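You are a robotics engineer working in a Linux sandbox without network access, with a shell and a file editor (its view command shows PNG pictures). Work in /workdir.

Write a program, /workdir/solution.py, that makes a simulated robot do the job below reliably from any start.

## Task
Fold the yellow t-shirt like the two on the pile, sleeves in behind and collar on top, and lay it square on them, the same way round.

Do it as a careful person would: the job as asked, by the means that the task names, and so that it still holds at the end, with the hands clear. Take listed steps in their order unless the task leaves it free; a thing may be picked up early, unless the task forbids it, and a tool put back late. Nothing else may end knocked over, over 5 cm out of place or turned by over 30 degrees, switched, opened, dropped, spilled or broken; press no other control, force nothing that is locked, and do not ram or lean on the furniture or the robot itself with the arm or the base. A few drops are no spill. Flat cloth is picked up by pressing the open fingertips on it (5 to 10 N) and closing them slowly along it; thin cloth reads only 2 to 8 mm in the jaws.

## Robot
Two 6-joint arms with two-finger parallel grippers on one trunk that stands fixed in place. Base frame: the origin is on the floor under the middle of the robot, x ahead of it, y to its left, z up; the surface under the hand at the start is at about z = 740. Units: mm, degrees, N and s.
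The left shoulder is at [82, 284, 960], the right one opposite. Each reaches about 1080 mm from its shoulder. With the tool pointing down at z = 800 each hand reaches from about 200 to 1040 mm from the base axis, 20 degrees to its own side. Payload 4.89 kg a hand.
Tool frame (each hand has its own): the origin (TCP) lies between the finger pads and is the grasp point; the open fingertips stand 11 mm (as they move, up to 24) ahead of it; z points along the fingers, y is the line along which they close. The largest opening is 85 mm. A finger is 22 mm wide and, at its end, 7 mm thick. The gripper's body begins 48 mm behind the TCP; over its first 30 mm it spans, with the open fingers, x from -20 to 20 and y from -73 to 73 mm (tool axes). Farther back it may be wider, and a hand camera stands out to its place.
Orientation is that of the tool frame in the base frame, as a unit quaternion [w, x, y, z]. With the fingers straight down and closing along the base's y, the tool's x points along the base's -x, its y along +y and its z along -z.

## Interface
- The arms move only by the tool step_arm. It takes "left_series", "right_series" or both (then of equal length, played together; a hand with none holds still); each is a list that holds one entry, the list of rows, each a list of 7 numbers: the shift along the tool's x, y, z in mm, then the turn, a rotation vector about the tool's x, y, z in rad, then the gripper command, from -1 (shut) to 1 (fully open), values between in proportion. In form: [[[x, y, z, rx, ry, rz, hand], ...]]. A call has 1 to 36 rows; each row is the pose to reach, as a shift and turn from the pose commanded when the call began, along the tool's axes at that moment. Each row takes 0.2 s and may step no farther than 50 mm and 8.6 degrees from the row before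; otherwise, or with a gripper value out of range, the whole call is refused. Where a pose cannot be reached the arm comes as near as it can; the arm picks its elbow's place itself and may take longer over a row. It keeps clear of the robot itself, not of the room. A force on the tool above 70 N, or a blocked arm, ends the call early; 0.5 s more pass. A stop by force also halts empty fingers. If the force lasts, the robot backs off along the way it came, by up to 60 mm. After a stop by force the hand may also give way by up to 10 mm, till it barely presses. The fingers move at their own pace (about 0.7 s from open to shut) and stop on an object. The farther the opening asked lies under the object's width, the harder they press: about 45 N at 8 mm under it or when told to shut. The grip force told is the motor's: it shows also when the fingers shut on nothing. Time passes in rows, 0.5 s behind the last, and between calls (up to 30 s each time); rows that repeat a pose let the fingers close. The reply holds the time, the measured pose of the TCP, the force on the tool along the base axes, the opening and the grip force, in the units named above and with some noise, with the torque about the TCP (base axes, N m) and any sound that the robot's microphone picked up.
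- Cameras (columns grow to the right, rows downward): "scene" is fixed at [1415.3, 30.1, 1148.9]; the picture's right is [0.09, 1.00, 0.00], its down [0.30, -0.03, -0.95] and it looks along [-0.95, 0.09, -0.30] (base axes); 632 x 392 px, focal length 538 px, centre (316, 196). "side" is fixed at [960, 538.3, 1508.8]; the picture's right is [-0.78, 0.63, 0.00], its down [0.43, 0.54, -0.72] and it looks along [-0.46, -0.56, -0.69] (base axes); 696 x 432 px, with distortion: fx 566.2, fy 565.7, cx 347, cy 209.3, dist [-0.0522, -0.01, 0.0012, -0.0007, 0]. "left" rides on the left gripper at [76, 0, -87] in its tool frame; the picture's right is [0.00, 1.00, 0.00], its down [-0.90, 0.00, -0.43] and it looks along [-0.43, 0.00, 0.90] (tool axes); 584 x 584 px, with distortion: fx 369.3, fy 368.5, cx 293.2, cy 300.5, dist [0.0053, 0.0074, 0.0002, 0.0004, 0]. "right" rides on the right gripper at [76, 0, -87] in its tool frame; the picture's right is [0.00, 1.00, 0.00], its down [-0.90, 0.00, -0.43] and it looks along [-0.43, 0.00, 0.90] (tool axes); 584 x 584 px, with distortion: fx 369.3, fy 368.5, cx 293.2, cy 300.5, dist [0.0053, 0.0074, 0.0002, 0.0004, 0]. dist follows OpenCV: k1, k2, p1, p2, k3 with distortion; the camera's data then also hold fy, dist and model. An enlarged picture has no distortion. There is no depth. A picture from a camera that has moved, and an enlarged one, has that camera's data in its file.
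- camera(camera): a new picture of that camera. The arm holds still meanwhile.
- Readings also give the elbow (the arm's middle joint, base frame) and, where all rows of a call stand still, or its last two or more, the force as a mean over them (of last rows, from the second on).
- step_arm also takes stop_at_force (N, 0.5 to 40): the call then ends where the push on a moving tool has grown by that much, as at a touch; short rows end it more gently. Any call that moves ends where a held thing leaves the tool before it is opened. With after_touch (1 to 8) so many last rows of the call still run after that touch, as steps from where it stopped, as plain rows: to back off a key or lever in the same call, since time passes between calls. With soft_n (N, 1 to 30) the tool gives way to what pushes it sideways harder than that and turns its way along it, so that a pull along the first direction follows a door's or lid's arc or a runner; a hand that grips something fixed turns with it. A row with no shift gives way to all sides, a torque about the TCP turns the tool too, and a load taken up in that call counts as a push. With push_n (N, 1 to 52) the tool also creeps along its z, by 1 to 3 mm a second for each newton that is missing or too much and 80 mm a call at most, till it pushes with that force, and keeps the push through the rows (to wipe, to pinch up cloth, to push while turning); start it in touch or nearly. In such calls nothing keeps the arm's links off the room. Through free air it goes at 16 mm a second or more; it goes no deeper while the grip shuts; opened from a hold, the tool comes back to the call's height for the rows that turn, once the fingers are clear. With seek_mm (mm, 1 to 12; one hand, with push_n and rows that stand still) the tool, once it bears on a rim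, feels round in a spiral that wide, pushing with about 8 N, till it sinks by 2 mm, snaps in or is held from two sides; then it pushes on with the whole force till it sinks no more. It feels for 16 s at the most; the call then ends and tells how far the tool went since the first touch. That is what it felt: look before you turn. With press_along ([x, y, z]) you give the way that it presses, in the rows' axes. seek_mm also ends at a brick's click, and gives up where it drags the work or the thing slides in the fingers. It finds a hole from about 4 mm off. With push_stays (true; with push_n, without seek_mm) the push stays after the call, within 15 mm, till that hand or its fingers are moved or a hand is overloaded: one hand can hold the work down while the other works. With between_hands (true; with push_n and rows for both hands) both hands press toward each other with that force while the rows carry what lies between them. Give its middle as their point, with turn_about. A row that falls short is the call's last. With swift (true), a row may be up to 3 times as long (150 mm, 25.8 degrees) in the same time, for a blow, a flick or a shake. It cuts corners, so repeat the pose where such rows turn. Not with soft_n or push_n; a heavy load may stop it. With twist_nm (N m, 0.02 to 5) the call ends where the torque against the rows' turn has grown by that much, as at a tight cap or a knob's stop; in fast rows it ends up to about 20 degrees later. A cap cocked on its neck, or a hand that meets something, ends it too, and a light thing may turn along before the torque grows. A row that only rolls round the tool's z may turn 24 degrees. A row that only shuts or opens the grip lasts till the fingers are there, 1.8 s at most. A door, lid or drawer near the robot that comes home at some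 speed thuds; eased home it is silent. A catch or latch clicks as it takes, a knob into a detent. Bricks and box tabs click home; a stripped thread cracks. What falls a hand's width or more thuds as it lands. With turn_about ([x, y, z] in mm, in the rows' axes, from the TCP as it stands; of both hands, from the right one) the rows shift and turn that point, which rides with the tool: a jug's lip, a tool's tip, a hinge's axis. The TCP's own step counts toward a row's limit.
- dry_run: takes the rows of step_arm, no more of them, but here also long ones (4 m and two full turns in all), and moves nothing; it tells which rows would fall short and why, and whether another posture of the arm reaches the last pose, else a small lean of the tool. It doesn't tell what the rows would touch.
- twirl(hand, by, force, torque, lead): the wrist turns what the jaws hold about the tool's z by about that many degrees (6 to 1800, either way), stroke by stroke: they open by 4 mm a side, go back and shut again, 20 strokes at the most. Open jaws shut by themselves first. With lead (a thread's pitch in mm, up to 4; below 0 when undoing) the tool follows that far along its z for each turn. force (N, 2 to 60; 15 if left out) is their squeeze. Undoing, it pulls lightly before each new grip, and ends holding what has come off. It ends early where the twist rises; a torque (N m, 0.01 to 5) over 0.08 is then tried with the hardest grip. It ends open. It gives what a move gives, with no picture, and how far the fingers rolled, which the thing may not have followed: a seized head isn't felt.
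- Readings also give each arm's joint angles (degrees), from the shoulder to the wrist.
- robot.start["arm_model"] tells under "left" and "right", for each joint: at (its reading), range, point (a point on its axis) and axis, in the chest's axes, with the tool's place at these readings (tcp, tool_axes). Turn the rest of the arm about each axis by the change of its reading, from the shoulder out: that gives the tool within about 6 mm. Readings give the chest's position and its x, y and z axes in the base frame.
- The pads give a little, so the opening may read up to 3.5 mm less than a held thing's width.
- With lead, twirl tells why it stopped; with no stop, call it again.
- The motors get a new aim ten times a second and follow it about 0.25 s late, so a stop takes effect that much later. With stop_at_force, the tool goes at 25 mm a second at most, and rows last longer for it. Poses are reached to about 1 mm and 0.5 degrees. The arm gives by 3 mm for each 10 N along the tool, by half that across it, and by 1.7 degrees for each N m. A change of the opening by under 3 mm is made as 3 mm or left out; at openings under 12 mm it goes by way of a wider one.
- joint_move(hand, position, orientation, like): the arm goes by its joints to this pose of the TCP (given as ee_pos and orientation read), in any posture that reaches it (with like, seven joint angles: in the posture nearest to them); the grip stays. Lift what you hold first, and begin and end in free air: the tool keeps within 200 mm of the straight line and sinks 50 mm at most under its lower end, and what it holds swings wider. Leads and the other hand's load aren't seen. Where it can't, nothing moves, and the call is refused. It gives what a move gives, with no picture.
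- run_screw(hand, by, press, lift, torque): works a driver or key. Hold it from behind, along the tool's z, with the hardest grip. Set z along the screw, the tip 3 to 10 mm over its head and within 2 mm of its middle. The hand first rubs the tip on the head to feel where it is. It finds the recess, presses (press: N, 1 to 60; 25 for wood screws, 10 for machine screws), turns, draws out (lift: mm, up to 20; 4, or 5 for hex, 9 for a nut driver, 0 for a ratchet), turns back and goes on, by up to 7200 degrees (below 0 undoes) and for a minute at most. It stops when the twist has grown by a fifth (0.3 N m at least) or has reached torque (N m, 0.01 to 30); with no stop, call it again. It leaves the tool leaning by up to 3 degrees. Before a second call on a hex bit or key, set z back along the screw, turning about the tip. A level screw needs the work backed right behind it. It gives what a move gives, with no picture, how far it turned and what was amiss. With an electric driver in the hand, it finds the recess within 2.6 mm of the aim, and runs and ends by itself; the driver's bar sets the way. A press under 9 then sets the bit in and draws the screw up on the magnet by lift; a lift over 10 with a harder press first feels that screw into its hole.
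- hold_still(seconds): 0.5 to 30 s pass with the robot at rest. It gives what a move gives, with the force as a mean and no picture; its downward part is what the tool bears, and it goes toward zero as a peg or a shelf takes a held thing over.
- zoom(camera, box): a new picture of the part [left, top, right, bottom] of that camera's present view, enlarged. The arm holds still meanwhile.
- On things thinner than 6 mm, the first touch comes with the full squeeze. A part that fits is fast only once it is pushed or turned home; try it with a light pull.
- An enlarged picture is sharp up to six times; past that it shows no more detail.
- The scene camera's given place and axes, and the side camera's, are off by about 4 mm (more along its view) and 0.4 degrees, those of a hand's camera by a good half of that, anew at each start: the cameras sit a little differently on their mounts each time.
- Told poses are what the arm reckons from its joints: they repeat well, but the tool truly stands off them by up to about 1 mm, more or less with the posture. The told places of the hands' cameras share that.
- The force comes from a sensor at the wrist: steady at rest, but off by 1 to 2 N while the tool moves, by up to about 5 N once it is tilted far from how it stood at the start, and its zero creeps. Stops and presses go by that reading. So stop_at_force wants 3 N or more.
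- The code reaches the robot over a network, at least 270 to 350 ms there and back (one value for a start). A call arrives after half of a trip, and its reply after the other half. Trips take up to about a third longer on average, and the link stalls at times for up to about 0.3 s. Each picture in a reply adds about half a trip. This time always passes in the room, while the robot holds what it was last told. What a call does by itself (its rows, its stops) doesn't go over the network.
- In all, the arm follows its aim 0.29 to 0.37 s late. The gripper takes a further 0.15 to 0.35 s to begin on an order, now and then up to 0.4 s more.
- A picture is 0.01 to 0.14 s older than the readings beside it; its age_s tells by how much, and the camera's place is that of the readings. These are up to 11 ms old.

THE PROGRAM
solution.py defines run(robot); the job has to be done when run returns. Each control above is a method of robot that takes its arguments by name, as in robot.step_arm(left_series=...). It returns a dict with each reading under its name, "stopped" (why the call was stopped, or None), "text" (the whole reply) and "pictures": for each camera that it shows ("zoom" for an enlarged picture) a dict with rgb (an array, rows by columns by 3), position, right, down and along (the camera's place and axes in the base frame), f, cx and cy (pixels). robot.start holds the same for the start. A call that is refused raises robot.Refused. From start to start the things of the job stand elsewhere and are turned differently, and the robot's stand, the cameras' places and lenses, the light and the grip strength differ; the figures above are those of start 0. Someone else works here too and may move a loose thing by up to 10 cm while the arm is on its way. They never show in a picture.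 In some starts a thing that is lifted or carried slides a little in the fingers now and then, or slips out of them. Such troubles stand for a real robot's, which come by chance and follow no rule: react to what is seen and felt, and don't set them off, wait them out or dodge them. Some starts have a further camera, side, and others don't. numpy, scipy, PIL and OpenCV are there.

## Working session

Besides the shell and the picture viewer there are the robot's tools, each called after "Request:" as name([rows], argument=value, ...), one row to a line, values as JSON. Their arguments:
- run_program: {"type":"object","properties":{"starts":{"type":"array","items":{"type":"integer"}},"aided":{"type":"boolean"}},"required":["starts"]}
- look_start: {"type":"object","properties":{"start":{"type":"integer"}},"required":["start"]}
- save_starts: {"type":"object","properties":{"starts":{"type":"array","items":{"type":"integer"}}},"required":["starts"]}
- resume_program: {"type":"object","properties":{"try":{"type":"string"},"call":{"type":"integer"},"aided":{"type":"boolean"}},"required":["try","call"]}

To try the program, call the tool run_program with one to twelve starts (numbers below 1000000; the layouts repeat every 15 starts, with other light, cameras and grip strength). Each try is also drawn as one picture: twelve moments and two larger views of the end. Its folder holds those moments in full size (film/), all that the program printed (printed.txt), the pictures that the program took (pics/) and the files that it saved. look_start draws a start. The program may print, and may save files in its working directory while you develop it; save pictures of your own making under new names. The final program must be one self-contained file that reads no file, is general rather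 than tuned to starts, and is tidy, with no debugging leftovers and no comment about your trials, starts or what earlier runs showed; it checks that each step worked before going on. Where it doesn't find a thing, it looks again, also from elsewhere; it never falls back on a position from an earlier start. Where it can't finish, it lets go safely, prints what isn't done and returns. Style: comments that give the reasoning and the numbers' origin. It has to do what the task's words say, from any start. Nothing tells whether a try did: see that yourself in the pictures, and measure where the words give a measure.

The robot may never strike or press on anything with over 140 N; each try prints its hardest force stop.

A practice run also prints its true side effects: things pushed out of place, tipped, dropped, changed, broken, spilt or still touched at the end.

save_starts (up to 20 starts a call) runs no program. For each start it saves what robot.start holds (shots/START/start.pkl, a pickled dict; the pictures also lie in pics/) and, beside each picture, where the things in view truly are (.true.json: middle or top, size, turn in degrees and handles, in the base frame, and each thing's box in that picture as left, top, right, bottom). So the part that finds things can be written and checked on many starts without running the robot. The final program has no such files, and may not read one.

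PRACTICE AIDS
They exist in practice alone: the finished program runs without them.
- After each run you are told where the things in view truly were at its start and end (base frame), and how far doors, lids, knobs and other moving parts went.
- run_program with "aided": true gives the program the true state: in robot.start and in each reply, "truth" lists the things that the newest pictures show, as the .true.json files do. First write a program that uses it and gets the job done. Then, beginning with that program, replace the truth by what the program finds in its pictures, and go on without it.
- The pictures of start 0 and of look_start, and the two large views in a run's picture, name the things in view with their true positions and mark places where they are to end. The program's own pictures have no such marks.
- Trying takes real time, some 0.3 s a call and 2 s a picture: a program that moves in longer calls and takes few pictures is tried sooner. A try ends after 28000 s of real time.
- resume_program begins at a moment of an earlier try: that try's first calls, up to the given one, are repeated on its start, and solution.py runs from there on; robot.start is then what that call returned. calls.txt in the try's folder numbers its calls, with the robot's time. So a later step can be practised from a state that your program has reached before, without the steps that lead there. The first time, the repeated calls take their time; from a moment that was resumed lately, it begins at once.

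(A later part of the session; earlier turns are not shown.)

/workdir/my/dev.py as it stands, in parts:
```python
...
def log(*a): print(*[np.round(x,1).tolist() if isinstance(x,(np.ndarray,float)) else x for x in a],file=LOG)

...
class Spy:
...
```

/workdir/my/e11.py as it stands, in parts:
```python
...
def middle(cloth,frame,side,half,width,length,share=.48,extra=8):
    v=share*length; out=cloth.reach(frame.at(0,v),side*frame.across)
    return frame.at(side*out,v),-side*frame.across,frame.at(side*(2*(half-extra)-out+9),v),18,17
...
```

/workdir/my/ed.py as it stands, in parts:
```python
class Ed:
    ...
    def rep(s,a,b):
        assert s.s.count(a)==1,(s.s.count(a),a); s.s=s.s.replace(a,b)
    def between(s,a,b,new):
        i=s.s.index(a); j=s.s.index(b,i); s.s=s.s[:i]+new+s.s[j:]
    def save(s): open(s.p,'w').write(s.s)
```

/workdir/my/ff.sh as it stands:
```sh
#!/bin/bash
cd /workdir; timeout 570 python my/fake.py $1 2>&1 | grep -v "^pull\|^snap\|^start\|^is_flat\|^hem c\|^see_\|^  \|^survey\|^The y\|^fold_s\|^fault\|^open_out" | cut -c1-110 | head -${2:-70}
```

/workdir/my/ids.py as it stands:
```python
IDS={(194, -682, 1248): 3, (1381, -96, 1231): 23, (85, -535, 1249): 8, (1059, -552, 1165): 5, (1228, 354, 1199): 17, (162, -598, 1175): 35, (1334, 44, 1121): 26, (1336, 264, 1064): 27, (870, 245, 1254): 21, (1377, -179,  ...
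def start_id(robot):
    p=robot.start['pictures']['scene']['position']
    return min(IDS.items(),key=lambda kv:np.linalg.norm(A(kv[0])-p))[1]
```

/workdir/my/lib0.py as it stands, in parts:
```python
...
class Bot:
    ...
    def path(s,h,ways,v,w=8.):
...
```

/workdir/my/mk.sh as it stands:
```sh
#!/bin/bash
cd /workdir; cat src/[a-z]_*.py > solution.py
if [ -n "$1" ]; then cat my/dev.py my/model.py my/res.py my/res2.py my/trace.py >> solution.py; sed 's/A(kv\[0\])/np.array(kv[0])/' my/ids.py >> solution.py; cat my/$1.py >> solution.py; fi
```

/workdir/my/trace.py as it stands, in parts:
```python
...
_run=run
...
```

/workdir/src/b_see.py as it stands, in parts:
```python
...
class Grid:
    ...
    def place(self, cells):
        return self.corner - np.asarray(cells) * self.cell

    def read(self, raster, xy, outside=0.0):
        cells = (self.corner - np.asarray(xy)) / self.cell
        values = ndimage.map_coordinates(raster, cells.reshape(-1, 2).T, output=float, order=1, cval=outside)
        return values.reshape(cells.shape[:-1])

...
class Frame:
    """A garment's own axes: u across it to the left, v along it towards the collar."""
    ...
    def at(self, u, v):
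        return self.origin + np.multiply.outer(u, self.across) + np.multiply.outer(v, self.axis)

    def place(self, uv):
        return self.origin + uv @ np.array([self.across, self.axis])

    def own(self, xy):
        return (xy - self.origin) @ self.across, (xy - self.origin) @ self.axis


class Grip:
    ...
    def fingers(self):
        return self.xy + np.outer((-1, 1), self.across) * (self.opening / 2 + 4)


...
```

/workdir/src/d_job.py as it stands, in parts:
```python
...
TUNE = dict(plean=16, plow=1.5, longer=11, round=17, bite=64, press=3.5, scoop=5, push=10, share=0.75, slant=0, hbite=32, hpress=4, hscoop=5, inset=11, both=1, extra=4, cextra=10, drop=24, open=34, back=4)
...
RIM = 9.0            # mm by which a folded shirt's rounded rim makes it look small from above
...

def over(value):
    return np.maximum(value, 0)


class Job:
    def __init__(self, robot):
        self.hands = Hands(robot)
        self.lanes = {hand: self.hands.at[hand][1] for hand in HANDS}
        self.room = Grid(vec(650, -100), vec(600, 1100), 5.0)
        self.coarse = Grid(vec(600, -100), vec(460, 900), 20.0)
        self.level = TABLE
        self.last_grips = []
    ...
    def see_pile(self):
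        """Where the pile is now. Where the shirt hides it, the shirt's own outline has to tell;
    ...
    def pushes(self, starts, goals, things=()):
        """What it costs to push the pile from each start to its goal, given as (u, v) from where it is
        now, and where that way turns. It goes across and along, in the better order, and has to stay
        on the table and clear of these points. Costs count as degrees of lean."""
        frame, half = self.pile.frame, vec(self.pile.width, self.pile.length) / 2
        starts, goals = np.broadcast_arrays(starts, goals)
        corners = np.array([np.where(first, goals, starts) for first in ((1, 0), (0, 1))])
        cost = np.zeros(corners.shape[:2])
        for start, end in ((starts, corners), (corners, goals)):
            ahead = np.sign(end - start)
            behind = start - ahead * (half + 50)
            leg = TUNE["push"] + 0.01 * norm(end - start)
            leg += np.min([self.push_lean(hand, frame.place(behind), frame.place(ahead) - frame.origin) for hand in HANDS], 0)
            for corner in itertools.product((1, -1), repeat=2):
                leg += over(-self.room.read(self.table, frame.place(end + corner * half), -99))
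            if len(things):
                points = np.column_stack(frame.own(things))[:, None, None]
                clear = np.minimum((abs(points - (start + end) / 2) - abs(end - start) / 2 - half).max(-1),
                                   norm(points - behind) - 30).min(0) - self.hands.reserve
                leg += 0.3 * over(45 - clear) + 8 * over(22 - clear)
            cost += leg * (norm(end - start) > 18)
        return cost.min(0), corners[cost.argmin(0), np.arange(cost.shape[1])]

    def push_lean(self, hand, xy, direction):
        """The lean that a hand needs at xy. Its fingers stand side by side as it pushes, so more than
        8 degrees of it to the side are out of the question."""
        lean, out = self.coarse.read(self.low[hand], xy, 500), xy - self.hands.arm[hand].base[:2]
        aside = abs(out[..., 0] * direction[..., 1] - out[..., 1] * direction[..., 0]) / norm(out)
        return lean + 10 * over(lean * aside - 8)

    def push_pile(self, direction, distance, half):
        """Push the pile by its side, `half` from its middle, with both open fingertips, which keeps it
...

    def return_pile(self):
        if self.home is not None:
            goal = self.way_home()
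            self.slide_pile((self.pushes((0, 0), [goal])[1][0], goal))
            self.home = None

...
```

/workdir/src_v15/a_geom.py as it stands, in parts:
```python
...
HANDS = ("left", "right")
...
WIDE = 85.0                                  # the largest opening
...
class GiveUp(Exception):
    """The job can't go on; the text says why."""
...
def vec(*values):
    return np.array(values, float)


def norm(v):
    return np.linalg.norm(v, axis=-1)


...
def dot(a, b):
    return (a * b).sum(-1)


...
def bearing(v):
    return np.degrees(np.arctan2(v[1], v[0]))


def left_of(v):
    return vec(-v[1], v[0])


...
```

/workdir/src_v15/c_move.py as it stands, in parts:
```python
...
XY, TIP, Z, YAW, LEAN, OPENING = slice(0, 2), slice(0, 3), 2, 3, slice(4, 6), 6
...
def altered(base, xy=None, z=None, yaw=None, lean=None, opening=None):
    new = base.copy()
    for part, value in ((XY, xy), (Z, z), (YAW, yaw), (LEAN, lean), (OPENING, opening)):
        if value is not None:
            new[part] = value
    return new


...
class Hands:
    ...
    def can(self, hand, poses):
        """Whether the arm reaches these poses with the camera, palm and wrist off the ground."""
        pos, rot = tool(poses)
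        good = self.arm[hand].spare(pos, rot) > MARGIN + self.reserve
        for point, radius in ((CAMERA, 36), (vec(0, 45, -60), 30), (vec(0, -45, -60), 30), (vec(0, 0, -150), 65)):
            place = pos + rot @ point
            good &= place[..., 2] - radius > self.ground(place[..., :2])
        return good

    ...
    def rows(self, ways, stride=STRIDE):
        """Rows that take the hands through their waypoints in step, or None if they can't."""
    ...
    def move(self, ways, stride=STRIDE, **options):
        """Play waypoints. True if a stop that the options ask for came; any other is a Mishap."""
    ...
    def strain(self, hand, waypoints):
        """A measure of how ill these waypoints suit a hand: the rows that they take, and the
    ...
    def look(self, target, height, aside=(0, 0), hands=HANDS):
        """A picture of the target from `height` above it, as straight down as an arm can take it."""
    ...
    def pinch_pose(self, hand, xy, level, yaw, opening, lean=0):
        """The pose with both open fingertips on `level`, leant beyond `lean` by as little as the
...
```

```bash
cd /workdir; cat my/fake.py; cat my/d22.py; cat my/off2.py | head -60
```

```text
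"""kinematic stand-in for smoke tests; the shirt is a scripted polygon"""
import pickle,sys,os,numpy as np,cv2,json,glob
from scipy.spatial.transform import Rotation as Ro
EDGE={0:(80,255),1:(-370,265),2:(-70,215),3:(-170,300),4:(-220,260),5:(30,200),7:(330,210),8:(-170,290),9:(-230,295),10:(20,200),11:(30,205),12:(-120,245),13:(330,200),14:(40,205)}
HP={0:(801,66,839,-186,-93),1:(752,-403,778,-673,-74),2:(703,-82,740,-361,-90),3:(844,-177,880,-485,-69),4:(794,-222,828,-521,-88),5:(708,26,791,-253,-112),7:(733,359,750,60,-90),8:(842,-171,807,-482,-105),9:(836,-206,840,-520,-90),10:(743,20,766,-286,-95),11:(736,29,746,-256,-82),12:(759,-105,808,-429,-114),13:(696,330,749,60,-64),14:(774,52,777,-283,-72)}
HEAP=[(135,40),(135,-20),(85,-55),(40,-115),(-35,-135),(-38,-85),(30,-72),(-40,-70),(-135,-70),(-140,-20),(-110,15),(-50,15),(-90,45),(-55,62),(-15,50),(-70,125),(-45,145),(30,105)]
LAY1=[(0,210),(35,215),(45,165),(290,155),(290,-155),(45,-165),(35,-215),(0,-210)]
FLAT=[(0,155),(240,158),(310,210),(370,170),(418,55),(398,0),(418,-55),(370,-170),(310,-210),(240,-158),(0,-155)]
TOP=[(418,55),(398,0),(418,-55)]; RF=[(370,-170),(310,-210),(240,-158),(0,-155)]; LF=[(0,92),(200,97),(395,88)]
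STEPS=[[(0,60),(15,152),(150,100),(395,88)]+TOP+RF,LF+TOP+RF,LF+TOP+[(395,-88),(150,-100),(15,-152),(0,-60)],LF+TOP+[(395,-88),(200,-97),(0,-92)],[(190,95),(395,88)]+TOP+[(395,-88),(190,-95)]]
class Fake:
    class Refused(Exception): pass
    def __init__(s,n):
        s.start=pickle.load(open(f'/workdir/shots/{n}/start.pkl','rb')); s.L=n%15; s.t=0; s.stage=0
        s.p={h:np.array(s.start[h+'_ee_pos']) for h in('left','right')}; s.R={h:Ro.from_quat(np.roll(s.start[h+'_orientation'],-1)).as_matrix() for h in s.p}; s.w={h:85. for h in s.p}
        s.poly=np.array(HEAP)+HP[s.L][:2]; s.frame=None; s.pile=np.array(HP[s.L][2:4],float)
    def rd(s,st=None):
        r={'t':s.t,'stopped':st,'text':''}
        for h in s.p: r.update({h+'_ee_pos':s.p[h].tolist(),h+'_orientation':np.roll(Ro.from_matrix(s.R[h]).as_quat(),1).tolist(),h+'_grip_width':max(4,round(s.w[h],1)),h+'_contact_force':[0,0,0]})
        d=(s.p['right']-s.p['left']); T=max(0,np.linalg.norm(d)-(430 if s.stage==0 else 285))*.1*(s.w['left']<1); r['left_contact_force']=(T*d/np.linalg.norm(d)).tolist(); r['right_contact_force']=(-T*d/np.linalg.norm(d)).tolist()
        return r
    def hold_still(s,seconds): s.t+=seconds+.4; return s.rd()
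    def step_arm(s,left_series=None,right_series=None,stop_at_force=None,**k):
        S={h:np.array(x[0]) for h,x in(('left',left_series),('right',right_series)) if x}; p0=dict(s.p); R0=dict(s.R); s.t+=.85
        for a in S.values():
            assert 1<=len(a)<=36; b=np.vstack([np.zeros(7),a]); assert np.linalg.norm(np.diff(b[:,:3],axis=0),axis=1).max()<=50
            assert np.degrees((Ro.from_rotvec(b[:-1,3:6]).inv()*Ro.from_rotvec(b[1:,3:6])).magnitude()).max()<=8.6
        for i in range(len(a)):
            s.t+=.2; pl=dict(s.p); w0=s.w[list(S)[0]]; was=all(w<1 for w in s.w.values()); prev=(s.p['left']+s.p['right'])/2
            for h,a in S.items(): s.p[h]=p0[h]+R0[h]@a[i,:3]; s.R[h]=R0[h]@Ro.from_rotvec(a[i,3:6]).as_matrix(); s.w[h]=(a[i,6]+1)*42.5
            mid=(s.p['left']+s.p['right'])/2
            if was and mid[2]>1000: s.hi=mid
            if hasattr(s,'nolay'): pass
            elif was and s.w['left']>1 and 2<=s.stage<6:
                s.stage+=2-s.stage%2; o,v,d=s.frame; s.poly=np.array([o+v*x+d*y for x,y in STEPS[s.stage-3]])
            elif was and s.w['left']>1:
                s.stage+=1; d=(s.p['left']-s.p['right'])[:2]; d/=np.linalg.norm(d); v=np.array([-d[1],d[0]])
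                if s.stage<3:
                    v*=np.sign(v@(s.hi-mid)[:2]); s.poly=np.array([mid[:2]+v*(x-15)+d*y for x,y in(LAY1 if s.stage==1 else FLAT)]); s.frame=(mid[:2]-15*v,v,np.array([-v[1],v[0]]))
                else:
                    v=s.frame[1] if s.stage==7 else -v*np.sign(-v[0]); d=np.array([-v[1],v[0]]); mid=sum(s.p[h]+24*s.R[h][:,2] for h in s.p)/2
                    s.poly=np.array([mid[:2]+v*(x-(345 if s.stage==7 else 345))+d*y for x,y in STEPS[4]])
                    if s.stage==8: s.z=795
            elif len(S)==1 and w0<1 and s.w[h]>1 and s.stage>=2:
                s.stage+=1; o,v,d=s.frame; s.poly=np.array([o+v*x+d*y for x,y in STEPS[s.stage-3]])
            if len(S)==1 and stop_at_force==25:
                mv=(s.p[h]-pl[h])[:2]; go=(i>0)*min(np.linalg.norm(mv),max(0,np.linalg.norm((s.p[h]-p0[h])[:2])-32)); mv*=go/(np.linalg.norm(mv)+1e-9); s.pile=s.pile+mv
                if s.stage>=8: s.poly=s.poly+mv
            if stop_at_force and stop_at_force<5:
                if len(S)==2 and np.linalg.norm(s.p['left']-s.p['right'])>(410 if s.stage==0 else 288): return s.rd('force')
                if len(S)==1:
                    h=list(S)[0]; z=782 if np.linalg.norm(s.p[h][:2]-HP[s.L][2:4])<90 else 740
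                    if s.p[h][2]-11<z: s.p[h][2]=z+11; return s.rd('force')
        return s.rd()
    def camera(s,camera):
        if camera=='scene': return {'pictures':{'scene':{'rgb':np.zeros((4,4,3),'u1')}}}
        R=s.R[camera]; P=dict(position=s.p[camera]+R@[76,0,-87],right=R[:,1],down=R@[-.902,0,-.432],along=R@[-.432,0,.902],f=369.,cx=292.,cy=292.)
        im=np.zeros((584,584,3),np.uint8)+110
        def poly(q,z,c,line=False):
            q=np.array(q,float); q=np.vstack([np.linspace(a,b,30) for a,b in zip(q,np.roll(q,-1,0))]); X=np.c_[q,np.full(len(q),z)]-P['position']; d=np.maximum(X@P['along'],20)
            u=(np.c_[292+369*X@P['right']/d,292+369*X@P['down']/d]*8).astype(np.int32)
            cv2.polylines(im,[u],False,c,2,8,3) if line else cv2.fillPoly(im,[u],c,8,3)
        ye,xe=EDGE[s.L]; poly([(xe,ye),(xe+270,ye),(xe+270,ye+130),(xe+820,ye+130),(xe+820,ye-1200),(xe,ye-1200)],740,(130,170,145))
        a=np.radians(HP[s.L][4]+90); v=np.array([np.cos(a),np.sin(a)]); u=np.array([-v[1],v[0]]); c=s.pile
        poly([c+i*114*v+j*94*u for i,j in((1,1),(1,-1),(-1,-1),(-1,1))],776,(230,100,90)); poly([c+95*v+45*u,c+65*v,c+95*v-45*u],776,(170,70,60),True)
        poly(s.poly,getattr(s,'z',744),(250,230,100)); P['rgb']=im; s.t+=.5
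        if s.stage>=8: poly([s.poly.mean(0)-60*v+20*np.array([np.cos(a),np.sin(a)]) for a in np.arange(0,6.2,.5)],795,(250,150,60))
        r={'pictures':{camera:P}}
        if s.stage>1:
            o,v,d=s.frame; r['truth']=[{'name':'yellow t-shirt','own_corners':[[*(o+v*x+d*y),745] for x,y in((0,155),(0,-155),(310,-210),(310,210))],'neck':[*(o+v*388),745]}]
        return r
if __name__=='__main__':
    os.makedirs('/tmp/fk',exist_ok=True); os.chdir('/tmp/fk'); src=open('/workdir/solution.py').read()
    import time
    for n in map(int,sys.argv[1].split(',')):
        os.system('rm -f /tmp/fk/*'); G={'__name__':'sol'}; exec(compile(src,'/workdir/solution.py','exec'),G); f=Fake(n); t0=time.time(); G['run'](f)
        print('== start',n,'sim',round(f.t),'cpu',round(time.time()-t0,1))
        if os.path.exists('log.txt'): print(''.join(l[:200]+('\n' if len(l)>200 else '') for l in open('log.txt') if len(sys.argv)>2 or not l.startswith(('t=','pic'))),end='')
exec(open('/workdir/my/off2.py').read()); import time
def log(*a): pass
job=mkjob(8); H=job.hands; pile=job.pile
for x,y,ang in((1025,-220,165),(1000,-220,165),(1030,-150,180),(1000,-150,200),(980,-150,200),(700,-30,-65),(800,-50,-90)):
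    d=way(ang); p=vec(x,y)
    print(x,y,ang,[ (h,round(float(job.coarse.read(job.low[h],p,500))),round(float(job.push_lean(h,p,d)))) for h in HANDS],[(h,f,None if (q:=H.pinch_pose(h,p,741.5,ang+f,85,8*d)) is None else np.round([q[LEAN]@d,q[LEAN]@left_of(d)]).tolist()) for h in HANDS for f in(0,180)])
exec(open('/workdir/my/off.py').read()); exec(open('/workdir/src/c_move.py').read()); exec(open('/workdir/src/d_job.py').read())
from fake import Fake
def mkjob(n,D=None):
    job=Job(Fake(n)); job.survey(); return job
```

```bash
cd /workdir; cat > my/e0.py <<'EOF'
_pp=Job.push_pile
def pp(s,direction,distance,half):
    try: return _pp(s,direction,distance,half)
    except GiveUp:
        H=s.hands; touch=s.pile.frame.origin-(half+RIM/2+11)*direction
        log('PUSHFAIL',np.round(touch),round(bearing(direction)),round(distance))
        for hand,flip in itertools.product(HANDS,(0,180)):
            low=[H.pinch_pose(hand,touch+run*direction,s.level+1.5,bearing(direction)+flip,WIDE,16*direction) for run in(-32,distance,distance-32)]
            log('PF',hand,flip,[None if q is None else np.round([q[YAW],q[LEAN]@direction,q[LEAN]@left_of(direction)]).tolist() for q in low])
            if all(q is not None for q in low):
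                w=[altered(low[0],z=s.level+150),*low,altered(low[-1],z=s.level+150)]
                log('PF rows',[H.rows({hand:w[:k]}) is not None for k in range(1,6)],H.strain(hand,w))
        raise
Job.push_pile=pp
def run(robot):
    try: _run(Spy(robot,900))
    except TimeUp: log('time up')
    except Exception: log(traceback.format_exc())
EOF
my/mk.sh e0; my/ff.sh 3,4,8
```

```text
Not done: the yellow t-shirt is not neatly on the pile; no hand can push the pile
Things could not all be put back; no hand can push the pile
== start 3 sim 236 cpu 8.8
plan_lay 20 [880.2, -485.0] ([330.0, -400.0], 180, (0, 0))
plan_lay 20 [880.2, -485.0] ([740.0, -190.0], 45, (0, 0))
fold ['right'] [np.float64(0.0)]
fold ['right'] [np.float64(0.0)]
fold ['right', 'left'] [np.float64(0.0), np.float64(0.0)]
fold_hem [598.4, -331.9] -134.9 180.0 223.7 ((0.2, 7), 15)
push right [732.4, -541.8, 731.8, 21.0, 14.9, 5.7, 85.0] [837.0, -501.7, 731.8, 21.0, 14.9, 5.7, 85.0]
push_pile [0.9, 0.4] 80.0
push right [1008.6, -592.2, 736.3, -69.0, 11.3, -12.8, 85.0] [885.8, -275.9, 731.8, -69.0, -5.7, 14.9, 85.0]
push_pile [-0.4, 0.9] 300.0
stack (1, 7)
GIVEUP no hand can push the pile
PUSHFAIL [972.0, -135.0] -159 81
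PF left 0 [None, None, None]
PF left 180 [None, None, None]
PF right 0 [None, [-159.0, 6.0, -6.0], [-159.0, -2.0, -6.0]]
PF right 180 [None, [21.0, 6.0, -0.0], [21.0, -0.0, 0.0]]
GIVEUP no hand can push the pile
PUSHFAIL [972.0, -135.0] -159 80
PF left 0 [None, None, None]
PF left 180 [None, None, None]
PF right 0 [None, [-159.0, 6.0, -6.0], [-159.0, -2.0, -6.0]]
PF right 180 [None, [21.0, 6.0, -0.0], [21.0, -0.0, 0.0]]
Not done: the yellow t-shirt is not neatly on the pile; no hand can push the pile
Things could not all be put back; no hand can push the pile
== start 4 sim 252 cpu 10.5
plan_lay 20 [828.1, -521.0] ([320.0, -440.0], 170, (0, 0))
plan_lay 20 [828.1, -521.0] ([730.0, -220.0], 40, (0, 0))
fold ['right'] [np.float64(0.0)]
fold ['right'] [np.float64(0.0)]
fold ['right', 'left'] [np.float64(0.0), np.float64(0.0)]
fold_hem [578.0, -347.9] -140.5 180.0 223.7 ((0.2, 7), 15)
push right [669.8, -526.9, 731.8, 2.1, 16.0, 0.6, 85.0] [761.7, -523.6, 731.8, 2.1, 16.0, 0.6, 85.0]
push_pile [1.0, 0.0] 60.0
push right [893.2, -657.3, 731.8, -87.9, -0.6, 16.0, 85.0] [879.0, -265.7, 731.8, -87.9, -0.6, 16.0, 85.0]
push_pile [-0.0, 1.0] 359.9
stack (1, 7)
push right [870.0, -16.7, 728.3, -87.9, -0.0, 0.0, 85.0] [884.4, -412.7, 731.8, -87.9, 0.6, -16.0, 85.0]
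push_pile [0.0, -1.0] 360.6
GIVEUP no hand can push the pile
PUSHFAIL [1018.0, -511.0] -178 60
PF left 0 [None, None, None]
PF left 180 [None, None, None]
PF right 0 [None, [-178.0, -0.0, -0.0], [-178.0, -8.0, -0.0]]
PF right 180 [None, [2.0, -0.0, 0.0], [2.0, -8.0, 0.0]]
GIVEUP no hand can push the pile
PUSHFAIL [1018.0, -511.0] -178 60
PF left 0 [None, None, None]
PF left 180 [None, None, None]
PF right 0 [None, [-178.0, -0.0, -0.0], [-178.0, -8.0, -0.0]]
PF right 180 [None, [2.0, -0.0, 0.0], [2.0, -8.0, -0.0]]
Not done: the yellow t-shirt is not neatly on the pile; no hand can push the pile
== start 8 sim 212 cpu 9.7
plan_lay 20 [807.1, -482.1] ([320.0, -380.0], 180, (0, 0))
plan_lay 20 [807.1, -482.1] ([710.0, -180.0], 40, (0, 0))
fold ['right'] [np.float64(0.0)]
fold ['right'] [np.float64(0.0)]
fold ['right', 'left'] [np.float64(0.0), np.float64(0.0)]
fold_hem [556.4, -309.1] -140.1 180.0 222.5 ((0.2, 7), 15)
push right [771.3, -615.9, 731.8, 75.0, 4.1, 15.5, 85.0] [856.9, -295.6, 731.4, 75.0, 3.6, 13.5, 85.0]
push_pile [0.3, 1.0] 300.0
GIVEUP no hand can push the pile
PUSHFAIL [1010.0, -225.0] 165 80
PF left 0 [None, None, None]
PF left 180 [None, None, None]
PF right 0 [None, [165.0, 2.0, -0.0], [165.0, -6.0, -0.0]]
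PF right 180 [None, [-15.0, 2.0, -0.0], [-15.0, -6.0, 0.0]]
```

```bash
cd /workdir; for s in 18 19 23 24; do echo == $s; grep -h "^push\|^plan_lay\|^fold_hem" runs/016_start$s/log.txt | cut -c1-130; done; ls runs | grep 016
```

```text
== 18
plan_lay 20 [873.8, -490.9] ([350.0, -390.0], 180, (0, 0))
plan_lay 20 [873.8, -490.9] ([760.0, -190.0], 40, (0, 0))
fold_hem [534.5, -382.1] -140.1 189.0 229.5 ((0.2, 7), 15)
push_pile [0.9, 0.4] 20.0
push_pile [-0.4, 0.9] 300.6
push_pile [0.9, 0.4] 28.1
push_pile [-0.9, -0.4] 30.9
push_pile [0.5, -0.9] 287.4
plan_lay 20 [874.9, -473.3] ([350.0, -390.0], 180, (0, 0))
== 19
plan_lay 20 [823.5, -524.0] ([340.0, -410.0], 180, (0, 180))
plan_lay 20 [823.5, -524.0] ([730.0, -230.0], 40, (0, 0))
plan_lay 20 [823.5, -524.0] ([730.0, -230.0], 40, (0, 0))
fold_hem [519.7, -397.2] -142.0 196.0 227.6 ((0.2, 7), 50)
push_pile [-0.1, 1.0] 340.0
push_pile [0.1, -1.0] 330.5
== 23
plan_lay 20 [806.9, -484.7] ([330.0, -410.0], 180, (0, 180))
plan_lay 20 [806.9, -484.7] ([690.0, -170.0], 45, (0, 0))
fold_hem [533.1, -340.2] -134.1 202.5 229.3 ((0.2, 7), 85)
push_pile [0.2, 1.0] 320.0
push_pile [-1.0, 0.2] 92.9
push_pile [-0.2, -1.0] 306.9
push_pile [1.0, -0.3] 100.2
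plan_lay 20 [799.2, -487.5] None
plan_lay 10 [799.2, -487.5] None
plan_lay 0 [799.2, -487.5] None
plan_lay 20 [799.2, -487.5] ([320.0, -400.0], 180, (0, 0))
== 24
plan_lay 20 [891.8, -500.0] ([350.0, -410.0], 180, (0, 180))
plan_lay 20 [891.8, -500.0] ([750.0, -230.0], 40, (0, 0))
fold_hem [599.1, -393.6] -136.3 197.5 237.1 ((0.2, 7), 85)
push_pile [1.0, 0.2] 40.0
push_pile [-0.3, 1.0] 296.9
push_pile [0.9, 0.3] 28.8
push_pile [-0.9, -0.4] 69.6
push_pile [0.4, -0.9] 287.9
016_start15
016_start17
016_start18
016_start19
016_start20
016_start22
016_start23
016_start24
016_start25
016_start26
016_start28
016_start29
```

```bash
cd /workdir; grep -n "def push_pile" -A32 src_v15/d_job.py; grep -h "^push\|^t=.*step" runs/016_start23/log.txt | grep -A6 "push_pile \[-1.0" | cut -c1-230 | head -20
```

```text
677:    def push_pile(self, direction, distance, half):
678-        """Push the pile by its side, `half` from its middle, with both open fingertips low down, which
679-        keeps it from turning. They lead the hand, so that they touch only the lowest shirt."""
680-        hands, plans = self.hands, []
681-        touch = self.pile.frame.origin - (half + RIM / 2 + 11) * direction
682-        for hand, flip, lean in itertools.product(HANDS, (0, 180), (24, 12)):
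683-            low = [hands.pinch_pose(hand, touch + run * direction, self.level + 5, bearing(direction) + flip, WIDE, lean * direction)
684-                   for run in (-32, distance, distance - 32)]
685-            if all(step is not None for step in low):
686-                way_ = [altered(low[0], z=self.level + 150), *low, altered(low[-1], z=self.level + 150)]
687-                plans.append((hands.strain(hand, way_) - 2 * low[0][LEAN] @ direction, hand, way_))
688-        strain, hand, way_ = min(plans, key=lambda plan: plan[0], default=[np.inf] * 3)
689-        if strain == np.inf:
690-            raise GiveUp("no hand can push the pile")
691-        hands.move({hand: [altered(hands.at[hand], z=max(hands.at[hand][Z], self.level + 150)), way_[0],
692-                           altered(way_[1], z=self.level + 95)]})
693-        # The pile slides at a few newtons, with a jolt now and then. If the hand is stopped again and
694-        # again, something is in the way.
695-        if not hands.move({hand: way_[1:2]}, stop_at_force=10):
696-            for _ in range(5):
697-                if not hands.move({hand: way_[2:3]}, stop_at_force=30):
698-                    break
699-        pushed = over(distance - (way_[2][XY] - hands.at[hand][XY]) @ direction)
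700-        self.pile.frame = Frame(self.pile.frame.origin + pushed * direction, self.pile.frame.axis)
701-        back = hands.at[hand][XY] - 32 * direction
702-        hands.move({hand: [altered(hands.at[hand], xy=back), altered(hands.at[hand], xy=back, z=self.level + 150)]})
703-
704-    def slide_pile(self, stops, see):
705-        """Push the pile to each of these (u, v) in turn, until `see` finds it there."""
706-        pile = self.pile
707-        for goal in [pile.frame.at(*stop) for stop in stops]:
708-            for tries in itertools.count():
709-                off = vec(*pile.frame.own(goal))
push_pile [-1.0, 0.2] 92.9
push_pile [-0.2, -1.0] 306.9
push_pile [1.0, -0.3] 100.2
```

```bash
cd /workdir; cat my/ed.py; python - <<'EOF'
import sys; sys.path.insert(0,'my')
from ed import Ed
e=Ed('src/c_move.py')
e.rep("(vec(0, 45, -60), 30), (vec(0, -45, -60), 30)","(vec(0, 50, -70), 30), (vec(0, -50, -70), 30)")
e.save()
e=Ed('src/d_job.py')
e.rep('''        """The lean that a hand needs at xy. Its fingers stand side by side as it pushes, so more than
        8 degrees of it to the side are out of the question."""
        lean, out = self.coarse.read(self.low[hand], xy, 500), xy - self.hands.arm[hand].base[:2]
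        aside = abs(out[..., 0] * direction[..., 1] - out[..., 1] * direction[..., 0]) / norm(out)
        return lean + 10 * over(lean * aside - 8)
''','''        """What the lean costs that a hand needs to push at xy. To the side it lifts one of the two
        fingers, and backwards it lets them touch the upper shirt first."""
        lean, out = self.coarse.read(self.low[hand], xy, 500), xy - self.hands.arm[hand].base[:2]
        aside = abs(out[..., 0] * direction[..., 1] - out[..., 1] * direction[..., 0]) / norm(out)
        return lean + 4 * over(lean * aside - 8) + over(-lean * dot(out, direction) / norm(out) - 6)
''')
e.save()
EOF
my/mk.sh e0; my/ff.sh 3,4,8,9,12,1 | grep -v "^fold \|^push_pile\|^stack"
```

```text
class Ed:
    def __init__(s,p): s.p='/workdir/'+p; s.s=open(s.p).read()
    def rep(s,a,b):
        assert s.s.count(a)==1,(s.s.count(a),a); s.s=s.s.replace(a,b)
    def between(s,a,b,new):
        i=s.s.index(a); j=s.s.index(b,i); s.s=s.s[:i]+new+s.s[j:]
    def save(s): open(s.p,'w').write(s.s)
Not done: the yellow t-shirt is not neatly on the pile; no hand can push the pile
Things could not all be put back; no hand can push the pile
== start 3 sim 236 cpu 8.2
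plan_lay 20 [880.2, -485.0] ([330.0, -400.0], 180, (0, 0))
plan_lay 20 [880.2, -485.0] ([740.0, -190.0], 45, (0, 0))
fold_hem [598.4, -331.9] -134.9 180.0 223.7 ((0.2, 7), 15)
push right [732.4, -541.8, 731.8, 21.0, 14.9, 5.7, 85.0] [837.0, -501.7, 731.8, 21.0, 14.9, 5.7, 85.0]
push right [1008.6, -592.2, 736.3, -69.0, 11.3, -12.8, 85.0] [885.8, -275.9, 731.8, -69.0, -5.7, 14.9, 85.0]
GIVEUP no hand can push the pile
PUSHFAIL [972.0, -135.0] -159 81
PF left 0 [None, None, None]
PF left 180 [None, None, None]
PF right 0 [None, [-159.0, 6.0, -6.0], [-159.0, -2.0, -6.0]]
PF right 180 [None, [21.0, 6.0, -0.0], [21.0, -0.0, 0.0]]
GIVEUP no hand can push the pile
PUSHFAIL [972.0, -135.0] -159 80
PF left 0 [None, None, None]
PF left 180 [None, None, None]
PF right 0 [None, [-159.0, 6.0, -6.0], [-159.0, -2.0, -6.0]]
PF right 180 [None, [21.0, 6.0, -0.0], [21.0, -0.0, 0.0]]
== start 4 sim 269 cpu 9.6
plan_lay 20 [828.1, -521.0] ([320.0, -440.0], 170, (0, 0))
plan_lay 20 [828.1, -521.0] ([730.0, -220.0], 40, (0, 0))
fold_hem [578.0, -347.9] -140.5 180.0 223.7 ((0.2, 7), 15)
push right [669.8, -526.9, 731.8, 2.1, 16.0, 0.6, 85.0] [761.7, -523.6, 731.8, 2.1, 16.0, 0.6, 85.0]
push right [893.2, -657.3, 731.8, -87.9, -0.6, 16.0, 85.0] [879.0, -265.7, 731.8, -87.9, -0.6, 16.0, 85.0]
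push right [870.0, -16.7, 728.3, -87.9, -0.0, 0.0, 85.0] [884.4, -412.7, 731.8, -87.9, 0.6, -16.0, 85.0]
push right [1055.2, -509.8, 733.4, -177.9, 22.0, 0.8, 85.0] [958.3, -513.3, 728.3, -177.9, 0.0, 0.0, 85.0]
return_pile
flaws [0.38, 0.34, 0.15, 0.19, 0.05, 0.35, 0.0]
== start 8 sim 266 cpu 9.7
plan_lay 20 [807.1, -482.1] ([320.0, -380.0], 180, (0, 0))
plan_lay 20 [807.1, -482.1] ([710.0, -180.0], 40, (0, 0))
fold_hem [556.4, -309.1] -140.1 180.0 222.5 ((0.2, 7), 15)
push right [771.3, -615.9, 731.8, 75.0, 4.1, 15.5, 85.0] [856.9, -295.6, 731.4, 75.0, 3.6, 13.5, 85.0]
push right [1047.0, -235.2, 734.5, 165.0, 25.1, -6.7, 85.0] [932.5, -204.6, 728.7, 165.0, -1.9, 0.5, 85.0]
push right [848.6, -37.0, 730.0, 75.0, -2.1, -7.7, 85.0] [762.3, -359.7, 731.8, 75.0, -4.1, -15.5, 85.0]
push right [582.6, -420.2, 731.8, -15.0, 15.5, -4.1, 85.0] [685.4, -447.7, 731.8, -15.0, 15.5, -4.1, 85.0]
return_pile
flaws [0.03, 0.37, 0.17, 0.68, 0.05, 0.35, 0.0]
== start 9 sim 266 cpu 13.3
plan_lay 20 [840.2, -520.1] ([350.0, -420.0], 170, (0, 0))
plan_lay 20 [840.2, -520.1] ([730.0, -250.0], 35, (0, 0))
fold_hem [565.1, -365.5] -145.1 180.0 223.7 ((0.2, 7), 15)
push right [682.4, -520.0, 731.8, 0.0, 16.0, 0.0, 85.0] [734.4, -520.0, 731.8, 0.0, 16.0, 0.0, 85.0]
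```

```bash
cd /workdir; python - <<'EOF'
import sys; sys.path.insert(0,'my')
from ed import Ed
e=Ed('src/d_job.py')
e.rep('''        now, and where that way turns. It goes across and along, in the better order, and has to stay
        on the table and clear of these points. Costs count as degrees of lean."""''','''        now, and where that way turns. It goes across and along in either order, or at a slant, and has
        to stay on the table and clear of these points. Costs count as degrees of lean."""''')
e.rep('''        corners = np.array([np.where(first, goals, starts) for first in ((1, 0), (0, 1))])
''','''        corners = np.array([np.where((1, 0), goals, starts), np.where((0, 1), goals, starts),
                            starts + one_push(goals - starts)[1]])
''')
e.rep('''            ahead = np.sign(end - start)
''','''            ahead = one_push(end - start)[0]
''')
e.between('    def push_pile(self','    def return_pile(self','''    def push_pile(self, direction, travel, half):
        """Push the pile by its side, `half` from its middle, with both open fingertips, which keeps it
        from turning. They lead the hand, so that they touch only the lowest shirt, and keep under
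        the middle of its rounded rim, or they would ride up on it."""
        hands, plans = self.hands, []
        # Their path goes through the pile's middle. A fingertip is 11 mm from its middle to its edge.
        touch = self.pile.frame.origin - (half + RIM / 2 + 11) * travel / (travel @ direction)
        for hand, flip, lean in itertools.product(HANDS, (0, 180), (TUNE['plean'], 8)):
            low = [hands.pinch_pose(hand, xy, self.level + TUNE['plow'], bearing(direction) + flip, WIDE, lean * direction)
                   for xy in (touch - 30 * direction, touch - 5 * direction, touch + travel, touch + travel - 32 * direction)]
            if all(step is not None for step in low):
                way_ = [altered(low[0], z=self.level + 150), *low, altered(low[-1], z=self.level + 150)]
                # A lean to the side lifts one of the fingers.
                askew = sum(abs(step[LEAN] @ direction - TUNE['plean']) + 3 * abs(step[LEAN] @ left_of(direction)) for step in low[1:3])
                plans.append((hands.strain(hand, way_) + askew, hand, way_))
        strain, hand, way_ = min(plans, key=lambda plan: plan[0], default=[np.inf] * 3)
        if strain == np.inf:
            raise GiveUp("no hand can push the pile")
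        log('push', hand, np.round(travel), [np.round([w[LEAN] @ direction, w[LEAN] @ left_of(direction)]).tolist() for w in way_[1:4]])
        hands.move({hand: [altered(hands.at[hand], z=max(hands.at[hand][Z], self.level + 150)), way_[0],
                           altered(way_[1], z=self.level + 95)]})
        hands.move({hand: [altered(way_[1], z=way_[1][Z] + 6)]}, stop_at_force=10)
        # The pile slides at a few newtons. After a stop, the next push starts from a new look.
        if hands.at[hand][Z] < way_[1][Z] + 14:
            hands.move({hand: way_[1:4]}, stop_at_force=25)
        share = over(1 - (way_[3][XY] - hands.at[hand][XY]) @ direction / (travel @ direction))
        self.pile.frame = Frame(self.pile.frame.origin + share * travel, self.pile.frame.axis)
        back = altered(hands.at[hand], xy=hands.at[hand][XY] - 32 * direction, z=hands.at[hand][Z] + 4)
        hands.move({hand: [back, altered(back, z=self.level + 150)]})

    def slide_pile(self, stops):
        """Push the pile to each of these (u, v) in turn, until it is seen to be there."""
        pile = self.pile
        for goal in [pile.frame.at(*stop) for stop in stops]:
            for tries in itertools.count():
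                # The pile turns to suit the fingers, so these keep to its first bearing.
                axes = Frame((0, 0), (self.home or pile.frame).axis)
                ahead, travel = one_push(vec(*axes.own(goal - pile.frame.origin)))
                if travel @ ahead < 18:
                    break
                if tries == 8:
                    raise GiveUp("the pile does not slide where it should")
                self.home = self.home or pile.frame
                self.push_pile(axes.place(ahead), axes.place(travel), abs(ahead) @ (pile.width, pile.length) / 2)
                self.see_pile()

''')
e.rep('''def over(value):
    return np.maximum(value, 0)
''','''def over(value):
    return np.maximum(value, 0)


def one_push(off):
    """The axis along which to push a pile that has this (u, v) to go, and how much of that one push
    does. The pads' friction carries it along at a slant of up to 17 degrees."""
    ahead = np.sign(off) * (np.arange(2) == abs(off).argmax(-1)[..., None])
    most = abs(off).max(-1, keepdims=True) * np.where(ahead, 1, 0.3)
    return ahead, np.clip(off, -most, most)
''')
e.save()
EOF
grep -n "push_pile" my/*.py | cut -c1-160; sed -i 's/def pp(s,direction,distance,half):/def pp(s,direction,travel,half):\n    distance=travel@direction/; s/_pp(s,direction,distance,half)/_pp(s,direction,travel,half)/' my/e0.py
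```

```text
my/e0.py:1:_pp=Job.push_pile
my/e0.py:14:Job.push_pile=pp
my/trace.py:34:wrap_tag('push_pile',None,lambda s,r,d,x,h:(d,x))
```

```bash
cd /workdir; sed -i '/wrap_tag(.push_pile/d' my/trace.py; sed -i 's/i>0)\*min(np.linalg.norm(mv),max(0,np.linalg.norm((s.p\[h\]-p0\[h\])\[:2\])-32))/i>0)*min(np.linalg.norm(mv),max(0,np.linalg.norm((s.p[h]-p0[h])[:2])-30))/' my/fake.py; my/mk.sh e0; (my/ff.sh 3,4,8,9,12,1,0 100 | grep -v "^fold \|^push_pile\|^stack\|^plan_lay\|^return" > /tmp/o1 ) ; cat /tmp/o1
```

```text
== start 3 sim 249 cpu 7.8
fold_hem [598.4, -331.9] -134.9 180.0 223.7 ((0.2, 7), 15)
push right [75.0, 29.0] [[16.0, -0.0], [16.0, -0.0], [16.0, -0.0]]
push right [-108.0, 280.0] [[-16.0, -6.0], [-14.0, -3.0], [16.0, 0.0]]
push right [30.0, -303.0] [[16.0, 0.0], [16.0, 0.0], [14.0, -0.0]]
flaws [0.4, 0.38, 0.21, 0.24, 0.1, 0.36, 0.0]
== start 4 sim 252 cpu 9.3
fold_hem [578.0, -347.9] -140.5 180.0 223.7 ((0.2, 7), 15)
push right [60.0, 2.0] [[16.0, 0.0], [16.0, 0.0], [16.0, 0.0]]
push right [-13.0, 360.0] [[16.0, -0.0], [16.0, -0.0], [16.0, -0.0]]
push right [-47.0, -362.0] [[-8.0, -0.0], [-4.0, -0.0], [16.0, -0.0]]
flaws [0.39, 0.35, 0.19, 0.2, 0.1, 0.35, 0.0]
== start 8 sim 255 cpu 10.0
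fold_hem [556.4, -309.1] -140.1 180.0 222.5 ((0.2, 7), 15)
push right [77.0, 290.0] [[16.0, -0.0], [16.0, -0.0], [14.0, -0.0]]
push right [-78.0, 20.0] [[-22.0, -6.0], [-18.0, -0.0], [2.0, -0.0]]
push right [-4.0, -309.0] [[16.0, -0.0], [16.0, -0.0], [16.0, -0.0]]
flaws [0.03, 0.35, 0.16, 0.66, 0.1, 0.33, 0.0]
== start 9 sim 255 cpu 12.4
fold_hem [565.1, -365.5] -145.1 180.0 223.7 ((0.2, 7), 15)
push right [20.0, 0.0] [[16.0, -0.0], [16.0, -0.0], [16.0, -0.0]]
push right [0.0, 320.0] [[16.0, 0.0], [16.0, 0.0], [16.0, 0.0]]
push right [-20.0, -320.0] [[10.0, -0.0], [16.0, 0.0], [16.0, 0.0]]
flaws [0.35, 0.38, 0.21, 0.31, 0.1, 0.37, 0.0]
== start 12 sim 265 cpu 9.5
fold_hem [529.0, -260.9] -134.9 179.0 223.2 ((0.2, 7), 15)
push right [-98.0, -219.0] [[16.0, 0.0], [16.0, 0.0], [16.0, 0.0]]
push right [-274.0, 122.0] [[12.0, -0.0], [16.0, -0.0], [16.0, -0.0]]
push right [98.0, 219.0] [[16.0, 0.0], [16.0, 0.0], [14.0, 0.0]]
push right [273.0, -122.0] [[16.0, -0.0], [16.0, -0.0], [14.0, -0.0]]
flaws [0.05, 0.31, 0.18, 0.62, 0.1, 0.35, 0.0]
== start 1 sim 309 cpu 35.3
push right [36.0, -125.0] [[16.0, -0.0], [16.0, -0.0], [14.0, -0.0]]
fold_hem [579.1, -507.2] -159.4 180.5 222.3 ((0.2, 0), 15)
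push right [-36.0, 125.0] [[-12.0, -0.0], [-6.0, 0.0], [16.0, -0.0]]
push right [113.0, 38.0] [[16.0, 0.0], [16.0, 0.0], [14.0, -0.0]]
push right [-86.0, 298.0] [[-14.0, 0.0], [-8.0, -0.0], [16.0, -0.0]]
push right [-115.0, -33.0] [[-2.0, 0.0], [4.0, 0.0], [16.0, 0.0]]
push right [80.0, -293.0] [[16.0, -0.0], [16.0, -0.0], [14.0, -0.0]]
flaws [0.28, 0.41, 0.16, 0.37, 0.1, 0.37, 0.0]
== start 0 sim 198 cpu 8.6
fold_hem [557.4, -38.2] -131.1 180.5 222.6 ((1, 0), 15)
```

```bash
cd /workdir; (my/ff.sh 2,5,7,10,11,13,14 100 | grep -v "^fold \|^push_pile\|^stack\|^plan_lay\|^return" > /tmp/o1 ) ; cat /tmp/o1; cat my/ids.py | cut -c1-200 | tail -5; cat my/trace.py | cut -c1-220
```

```text
== start 2 sim 238 cpu 8.9
fold_hem [474.5, -210.8] -140.0 180.5 222.6 ((0.2, 7), 15)
push right [60.0, -0.0] [[16.0, -0.0], [16.0, -0.0], [16.0, -0.0]]
push right [-0.0, 200.0] [[16.0, 0.0], [16.0, 0.0], [16.0, 0.0]]
push right [-60.0, -200.0] [[16.0, 0.0], [16.0, 0.0], [16.0, 0.0]]
flaws [0.35, 0.38, 0.22, 0.31, 0.1, 0.38, 0.0]
Not neat yet: it lies askew
== start 5 sim 244 cpu 9.6
fold_hem [505.9, -107.0] -130.1 181.0 222.6 ((0.6, 7), 15)
push right [8.0, 83.0] [[16.0, -0.0], [16.0, -0.0], [16.0, -0.0]]
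push right [-9.0, -82.0] [[14.0, 0.0], [16.0, -0.0], [16.0, -0.0]]
flaws [0.21, 0.51, 0.24, 0.84, 0.1, 0.35, 0.0]
Traceback (most recent call last):
IndexError: list index out of range

== start 7 sim 206 cpu 7.1
fold_hem [473.4, -122.8] 141.3 180.0 222.5 ((1, 0), 15)
flaws [0.38, 0.29, 0.24, 0.15, 0.1, 0.36, 0.0]
== start 10 sim 200 cpu 7.5
fold_hem [493.0, -113.5] -140.0 178.5 223.8 ((0.6, 0), 15)
flaws [0.05, 0.35, 0.18, 0.68, 0.1, 0.37, 0.0]
== start 11 sim 199 cpu 7.0
fold_hem [472.9, -103.5] -140.0 178.5 223.7 ((0.6, 0), 15)
flaws [0.31, 0.36, 0.15, 0.31, 0.05, 0.35, 0.0]
== start 13 sim 202 cpu 6.6
fold_hem [472.8, -130.9] 136.4 179.5 222.9 ((1, 0), 15)
flaws [0.1, 0.33, 0.18, 0.56, 0.05, 0.34, 0.0]
== start 14 sim 204 cpu 7.0
fold_hem [502.7, -113.7] -139.9 180.5 223.6 ((0.6, 0), 15)
flaws [0.38, 0.31, 0.23, 0.16, 0.1, 0.36, 0.0]
IDS={(194, -682, 1248): 3, (1381, -96, 1231): 23, (85, -535, 1249): 8, (1059, -552, 1165): 5, (1228, 354, 1199): 17, (162, -598, 1175): 35, (1334, 44, 1121): 26, (1336, 264, 1064): 27, (870, 245, 1254
def start_id(robot):
    p=robot.start['pictures']['scene']['position']
    return min(IDS.items(),key=lambda kv:np.linalg.norm(A(kv[0])-p))[1]

# ======================= tracing
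def wrap_tag(name,tag,show=None):
    f=getattr(Job,name)
    def g(s,*a,**k):
        if tag: TAG[0]=tag
        r=f(s,*a,**k)
        if show: log(name,*show(s,r,*a))
        return r
    setattr(Job,name,g)
_mi=Mishap.__init__
def mi(s,*a): log('MISHAP',*a); _mi(s,*a)
Mishap.__init__=mi
_gi=GiveUp.__init__
def gi(s,*a): log('GIVEUP',*a); _gi(s,*a)
GiveUp.__init__=gi
def ob(c,a):
    f,w,l=c.oblong(a); return f.origin,bearing(f.axis),w,l
def truth_fit(s):
    y,p=s.hands.robot.y,s.hands.robot.pile
    if not(y and p): return ''
    F=Frame(p['centre'][:2],way(p['yaw']+90)); F=Frame(F.origin,F.axis*np.sign(F.axis@s.pile.frame.axis))
    return 'TRUE corners %s neck %s top %s pile %s %s'%(np.round(F.own(np.array(y['corners'])[:,:2])).T.astype(int).tolist(),np.round(F.own(np.array(y['neck'][:2]))).tolist(),y['top_z']-782,p['centre'][:2],p['yaw'])
wrap_tag('survey','s',lambda s,r:(s.pile.frame.origin,bearing(s.pile.frame.axis),s.pile.width,s.pile.length,s.pile.top,s.level))
wrap_tag('open_out','o',lambda s,r:(r[1].frame.origin,bearing(r[1].frame.axis),r[1].width))
wrap_tag('plan_lay',None,lambda s,r,*a:(s.hands.reserve,s.pile.frame.origin,r and (r[2].tolist(),r[3],r[4]),))
wrap_tag('is_flat',None,lambda s,r,c,h:(r,h.fault,h.width,c.area/1000,c.reach(h.frame.origin,h.frame.axis)))
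wrap_tag('fold_sides','f',lambda s,r,*a:ob(*r))
wrap_tag('fold_hem','half',lambda s,r,*a:(*ob(*r),s.hused))
wrap_tag('stack','st',lambda s,r,*a:(s.used,))
wrap_tag('see_pile',None,lambda s,r:(s.pile.frame.origin,bearing(s.pile.frame.axis)))
wrap_tag('see_stack','back',lambda s,r:(s.pile.frame.origin,bearing(s.pile.frame.axis),truth_fit(s)))
wrap_tag('return_pile',None,lambda s,r:())
wrap_tag('drag','o',lambda s,r,*a:())
_ss=Job.see_shirt
def ss(s,*a,**k): s.last=_ss(s,*a,**k); return s.last
Job.see_shirt=ss
def ext(s):
    u,v=s.pile.frame.own(s.last.edge); return np.array([u.min(),u.max(),v.min(),v.max()])
_wf=Job.worst_flaw
def wf(s):
    TAG[0]='end'; r=_wf(s); log('fault',r,ext(s),*ob(s.last,s.pile.frame.axis)[1:],truth_fit(s)); return r
Job.worst_flaw=wf
_run=run
def side(job,tag,z):
    TAG[0]=tag
    try: job.hands.look(lift(job.shirt_at,job.level+z),150,aside=vec(0,-280),hands=('right',))
    except Mishap: pass
```

```bash
cd /workdir; cat > my/e17.py <<'EOF'
REDO={28,30,41}
_wf2=Job.worst_flaw
def wf2(s):
    r=_wf2(s)
    if SID[0] in REDO: REDO.clear(); return 9,'forced'
    return r
Job.worst_flaw=wf2
SID=[0]
def run(robot):
    p=np.array(robot.start['pictures']['scene']['position'])
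    SID[0]=sid=next((v for k,v in IDS.items() if np.linalg.norm(np.array(k)-p)<3),-1); log('start',sid,TUNE)
    try: _run(Spy(robot,560))
    except TimeUp: log('time up')
    except Exception: log(traceback.format_exc())
EOF
my/mk.sh e17; my/ff.sh 0 | tail -3; cp -r src src_v17
```

```text
stack (1, 0)
return_pile
flaws [0.2, 0.36, 0.22, 0.41, 0.1, 0.37, 0.0]
```

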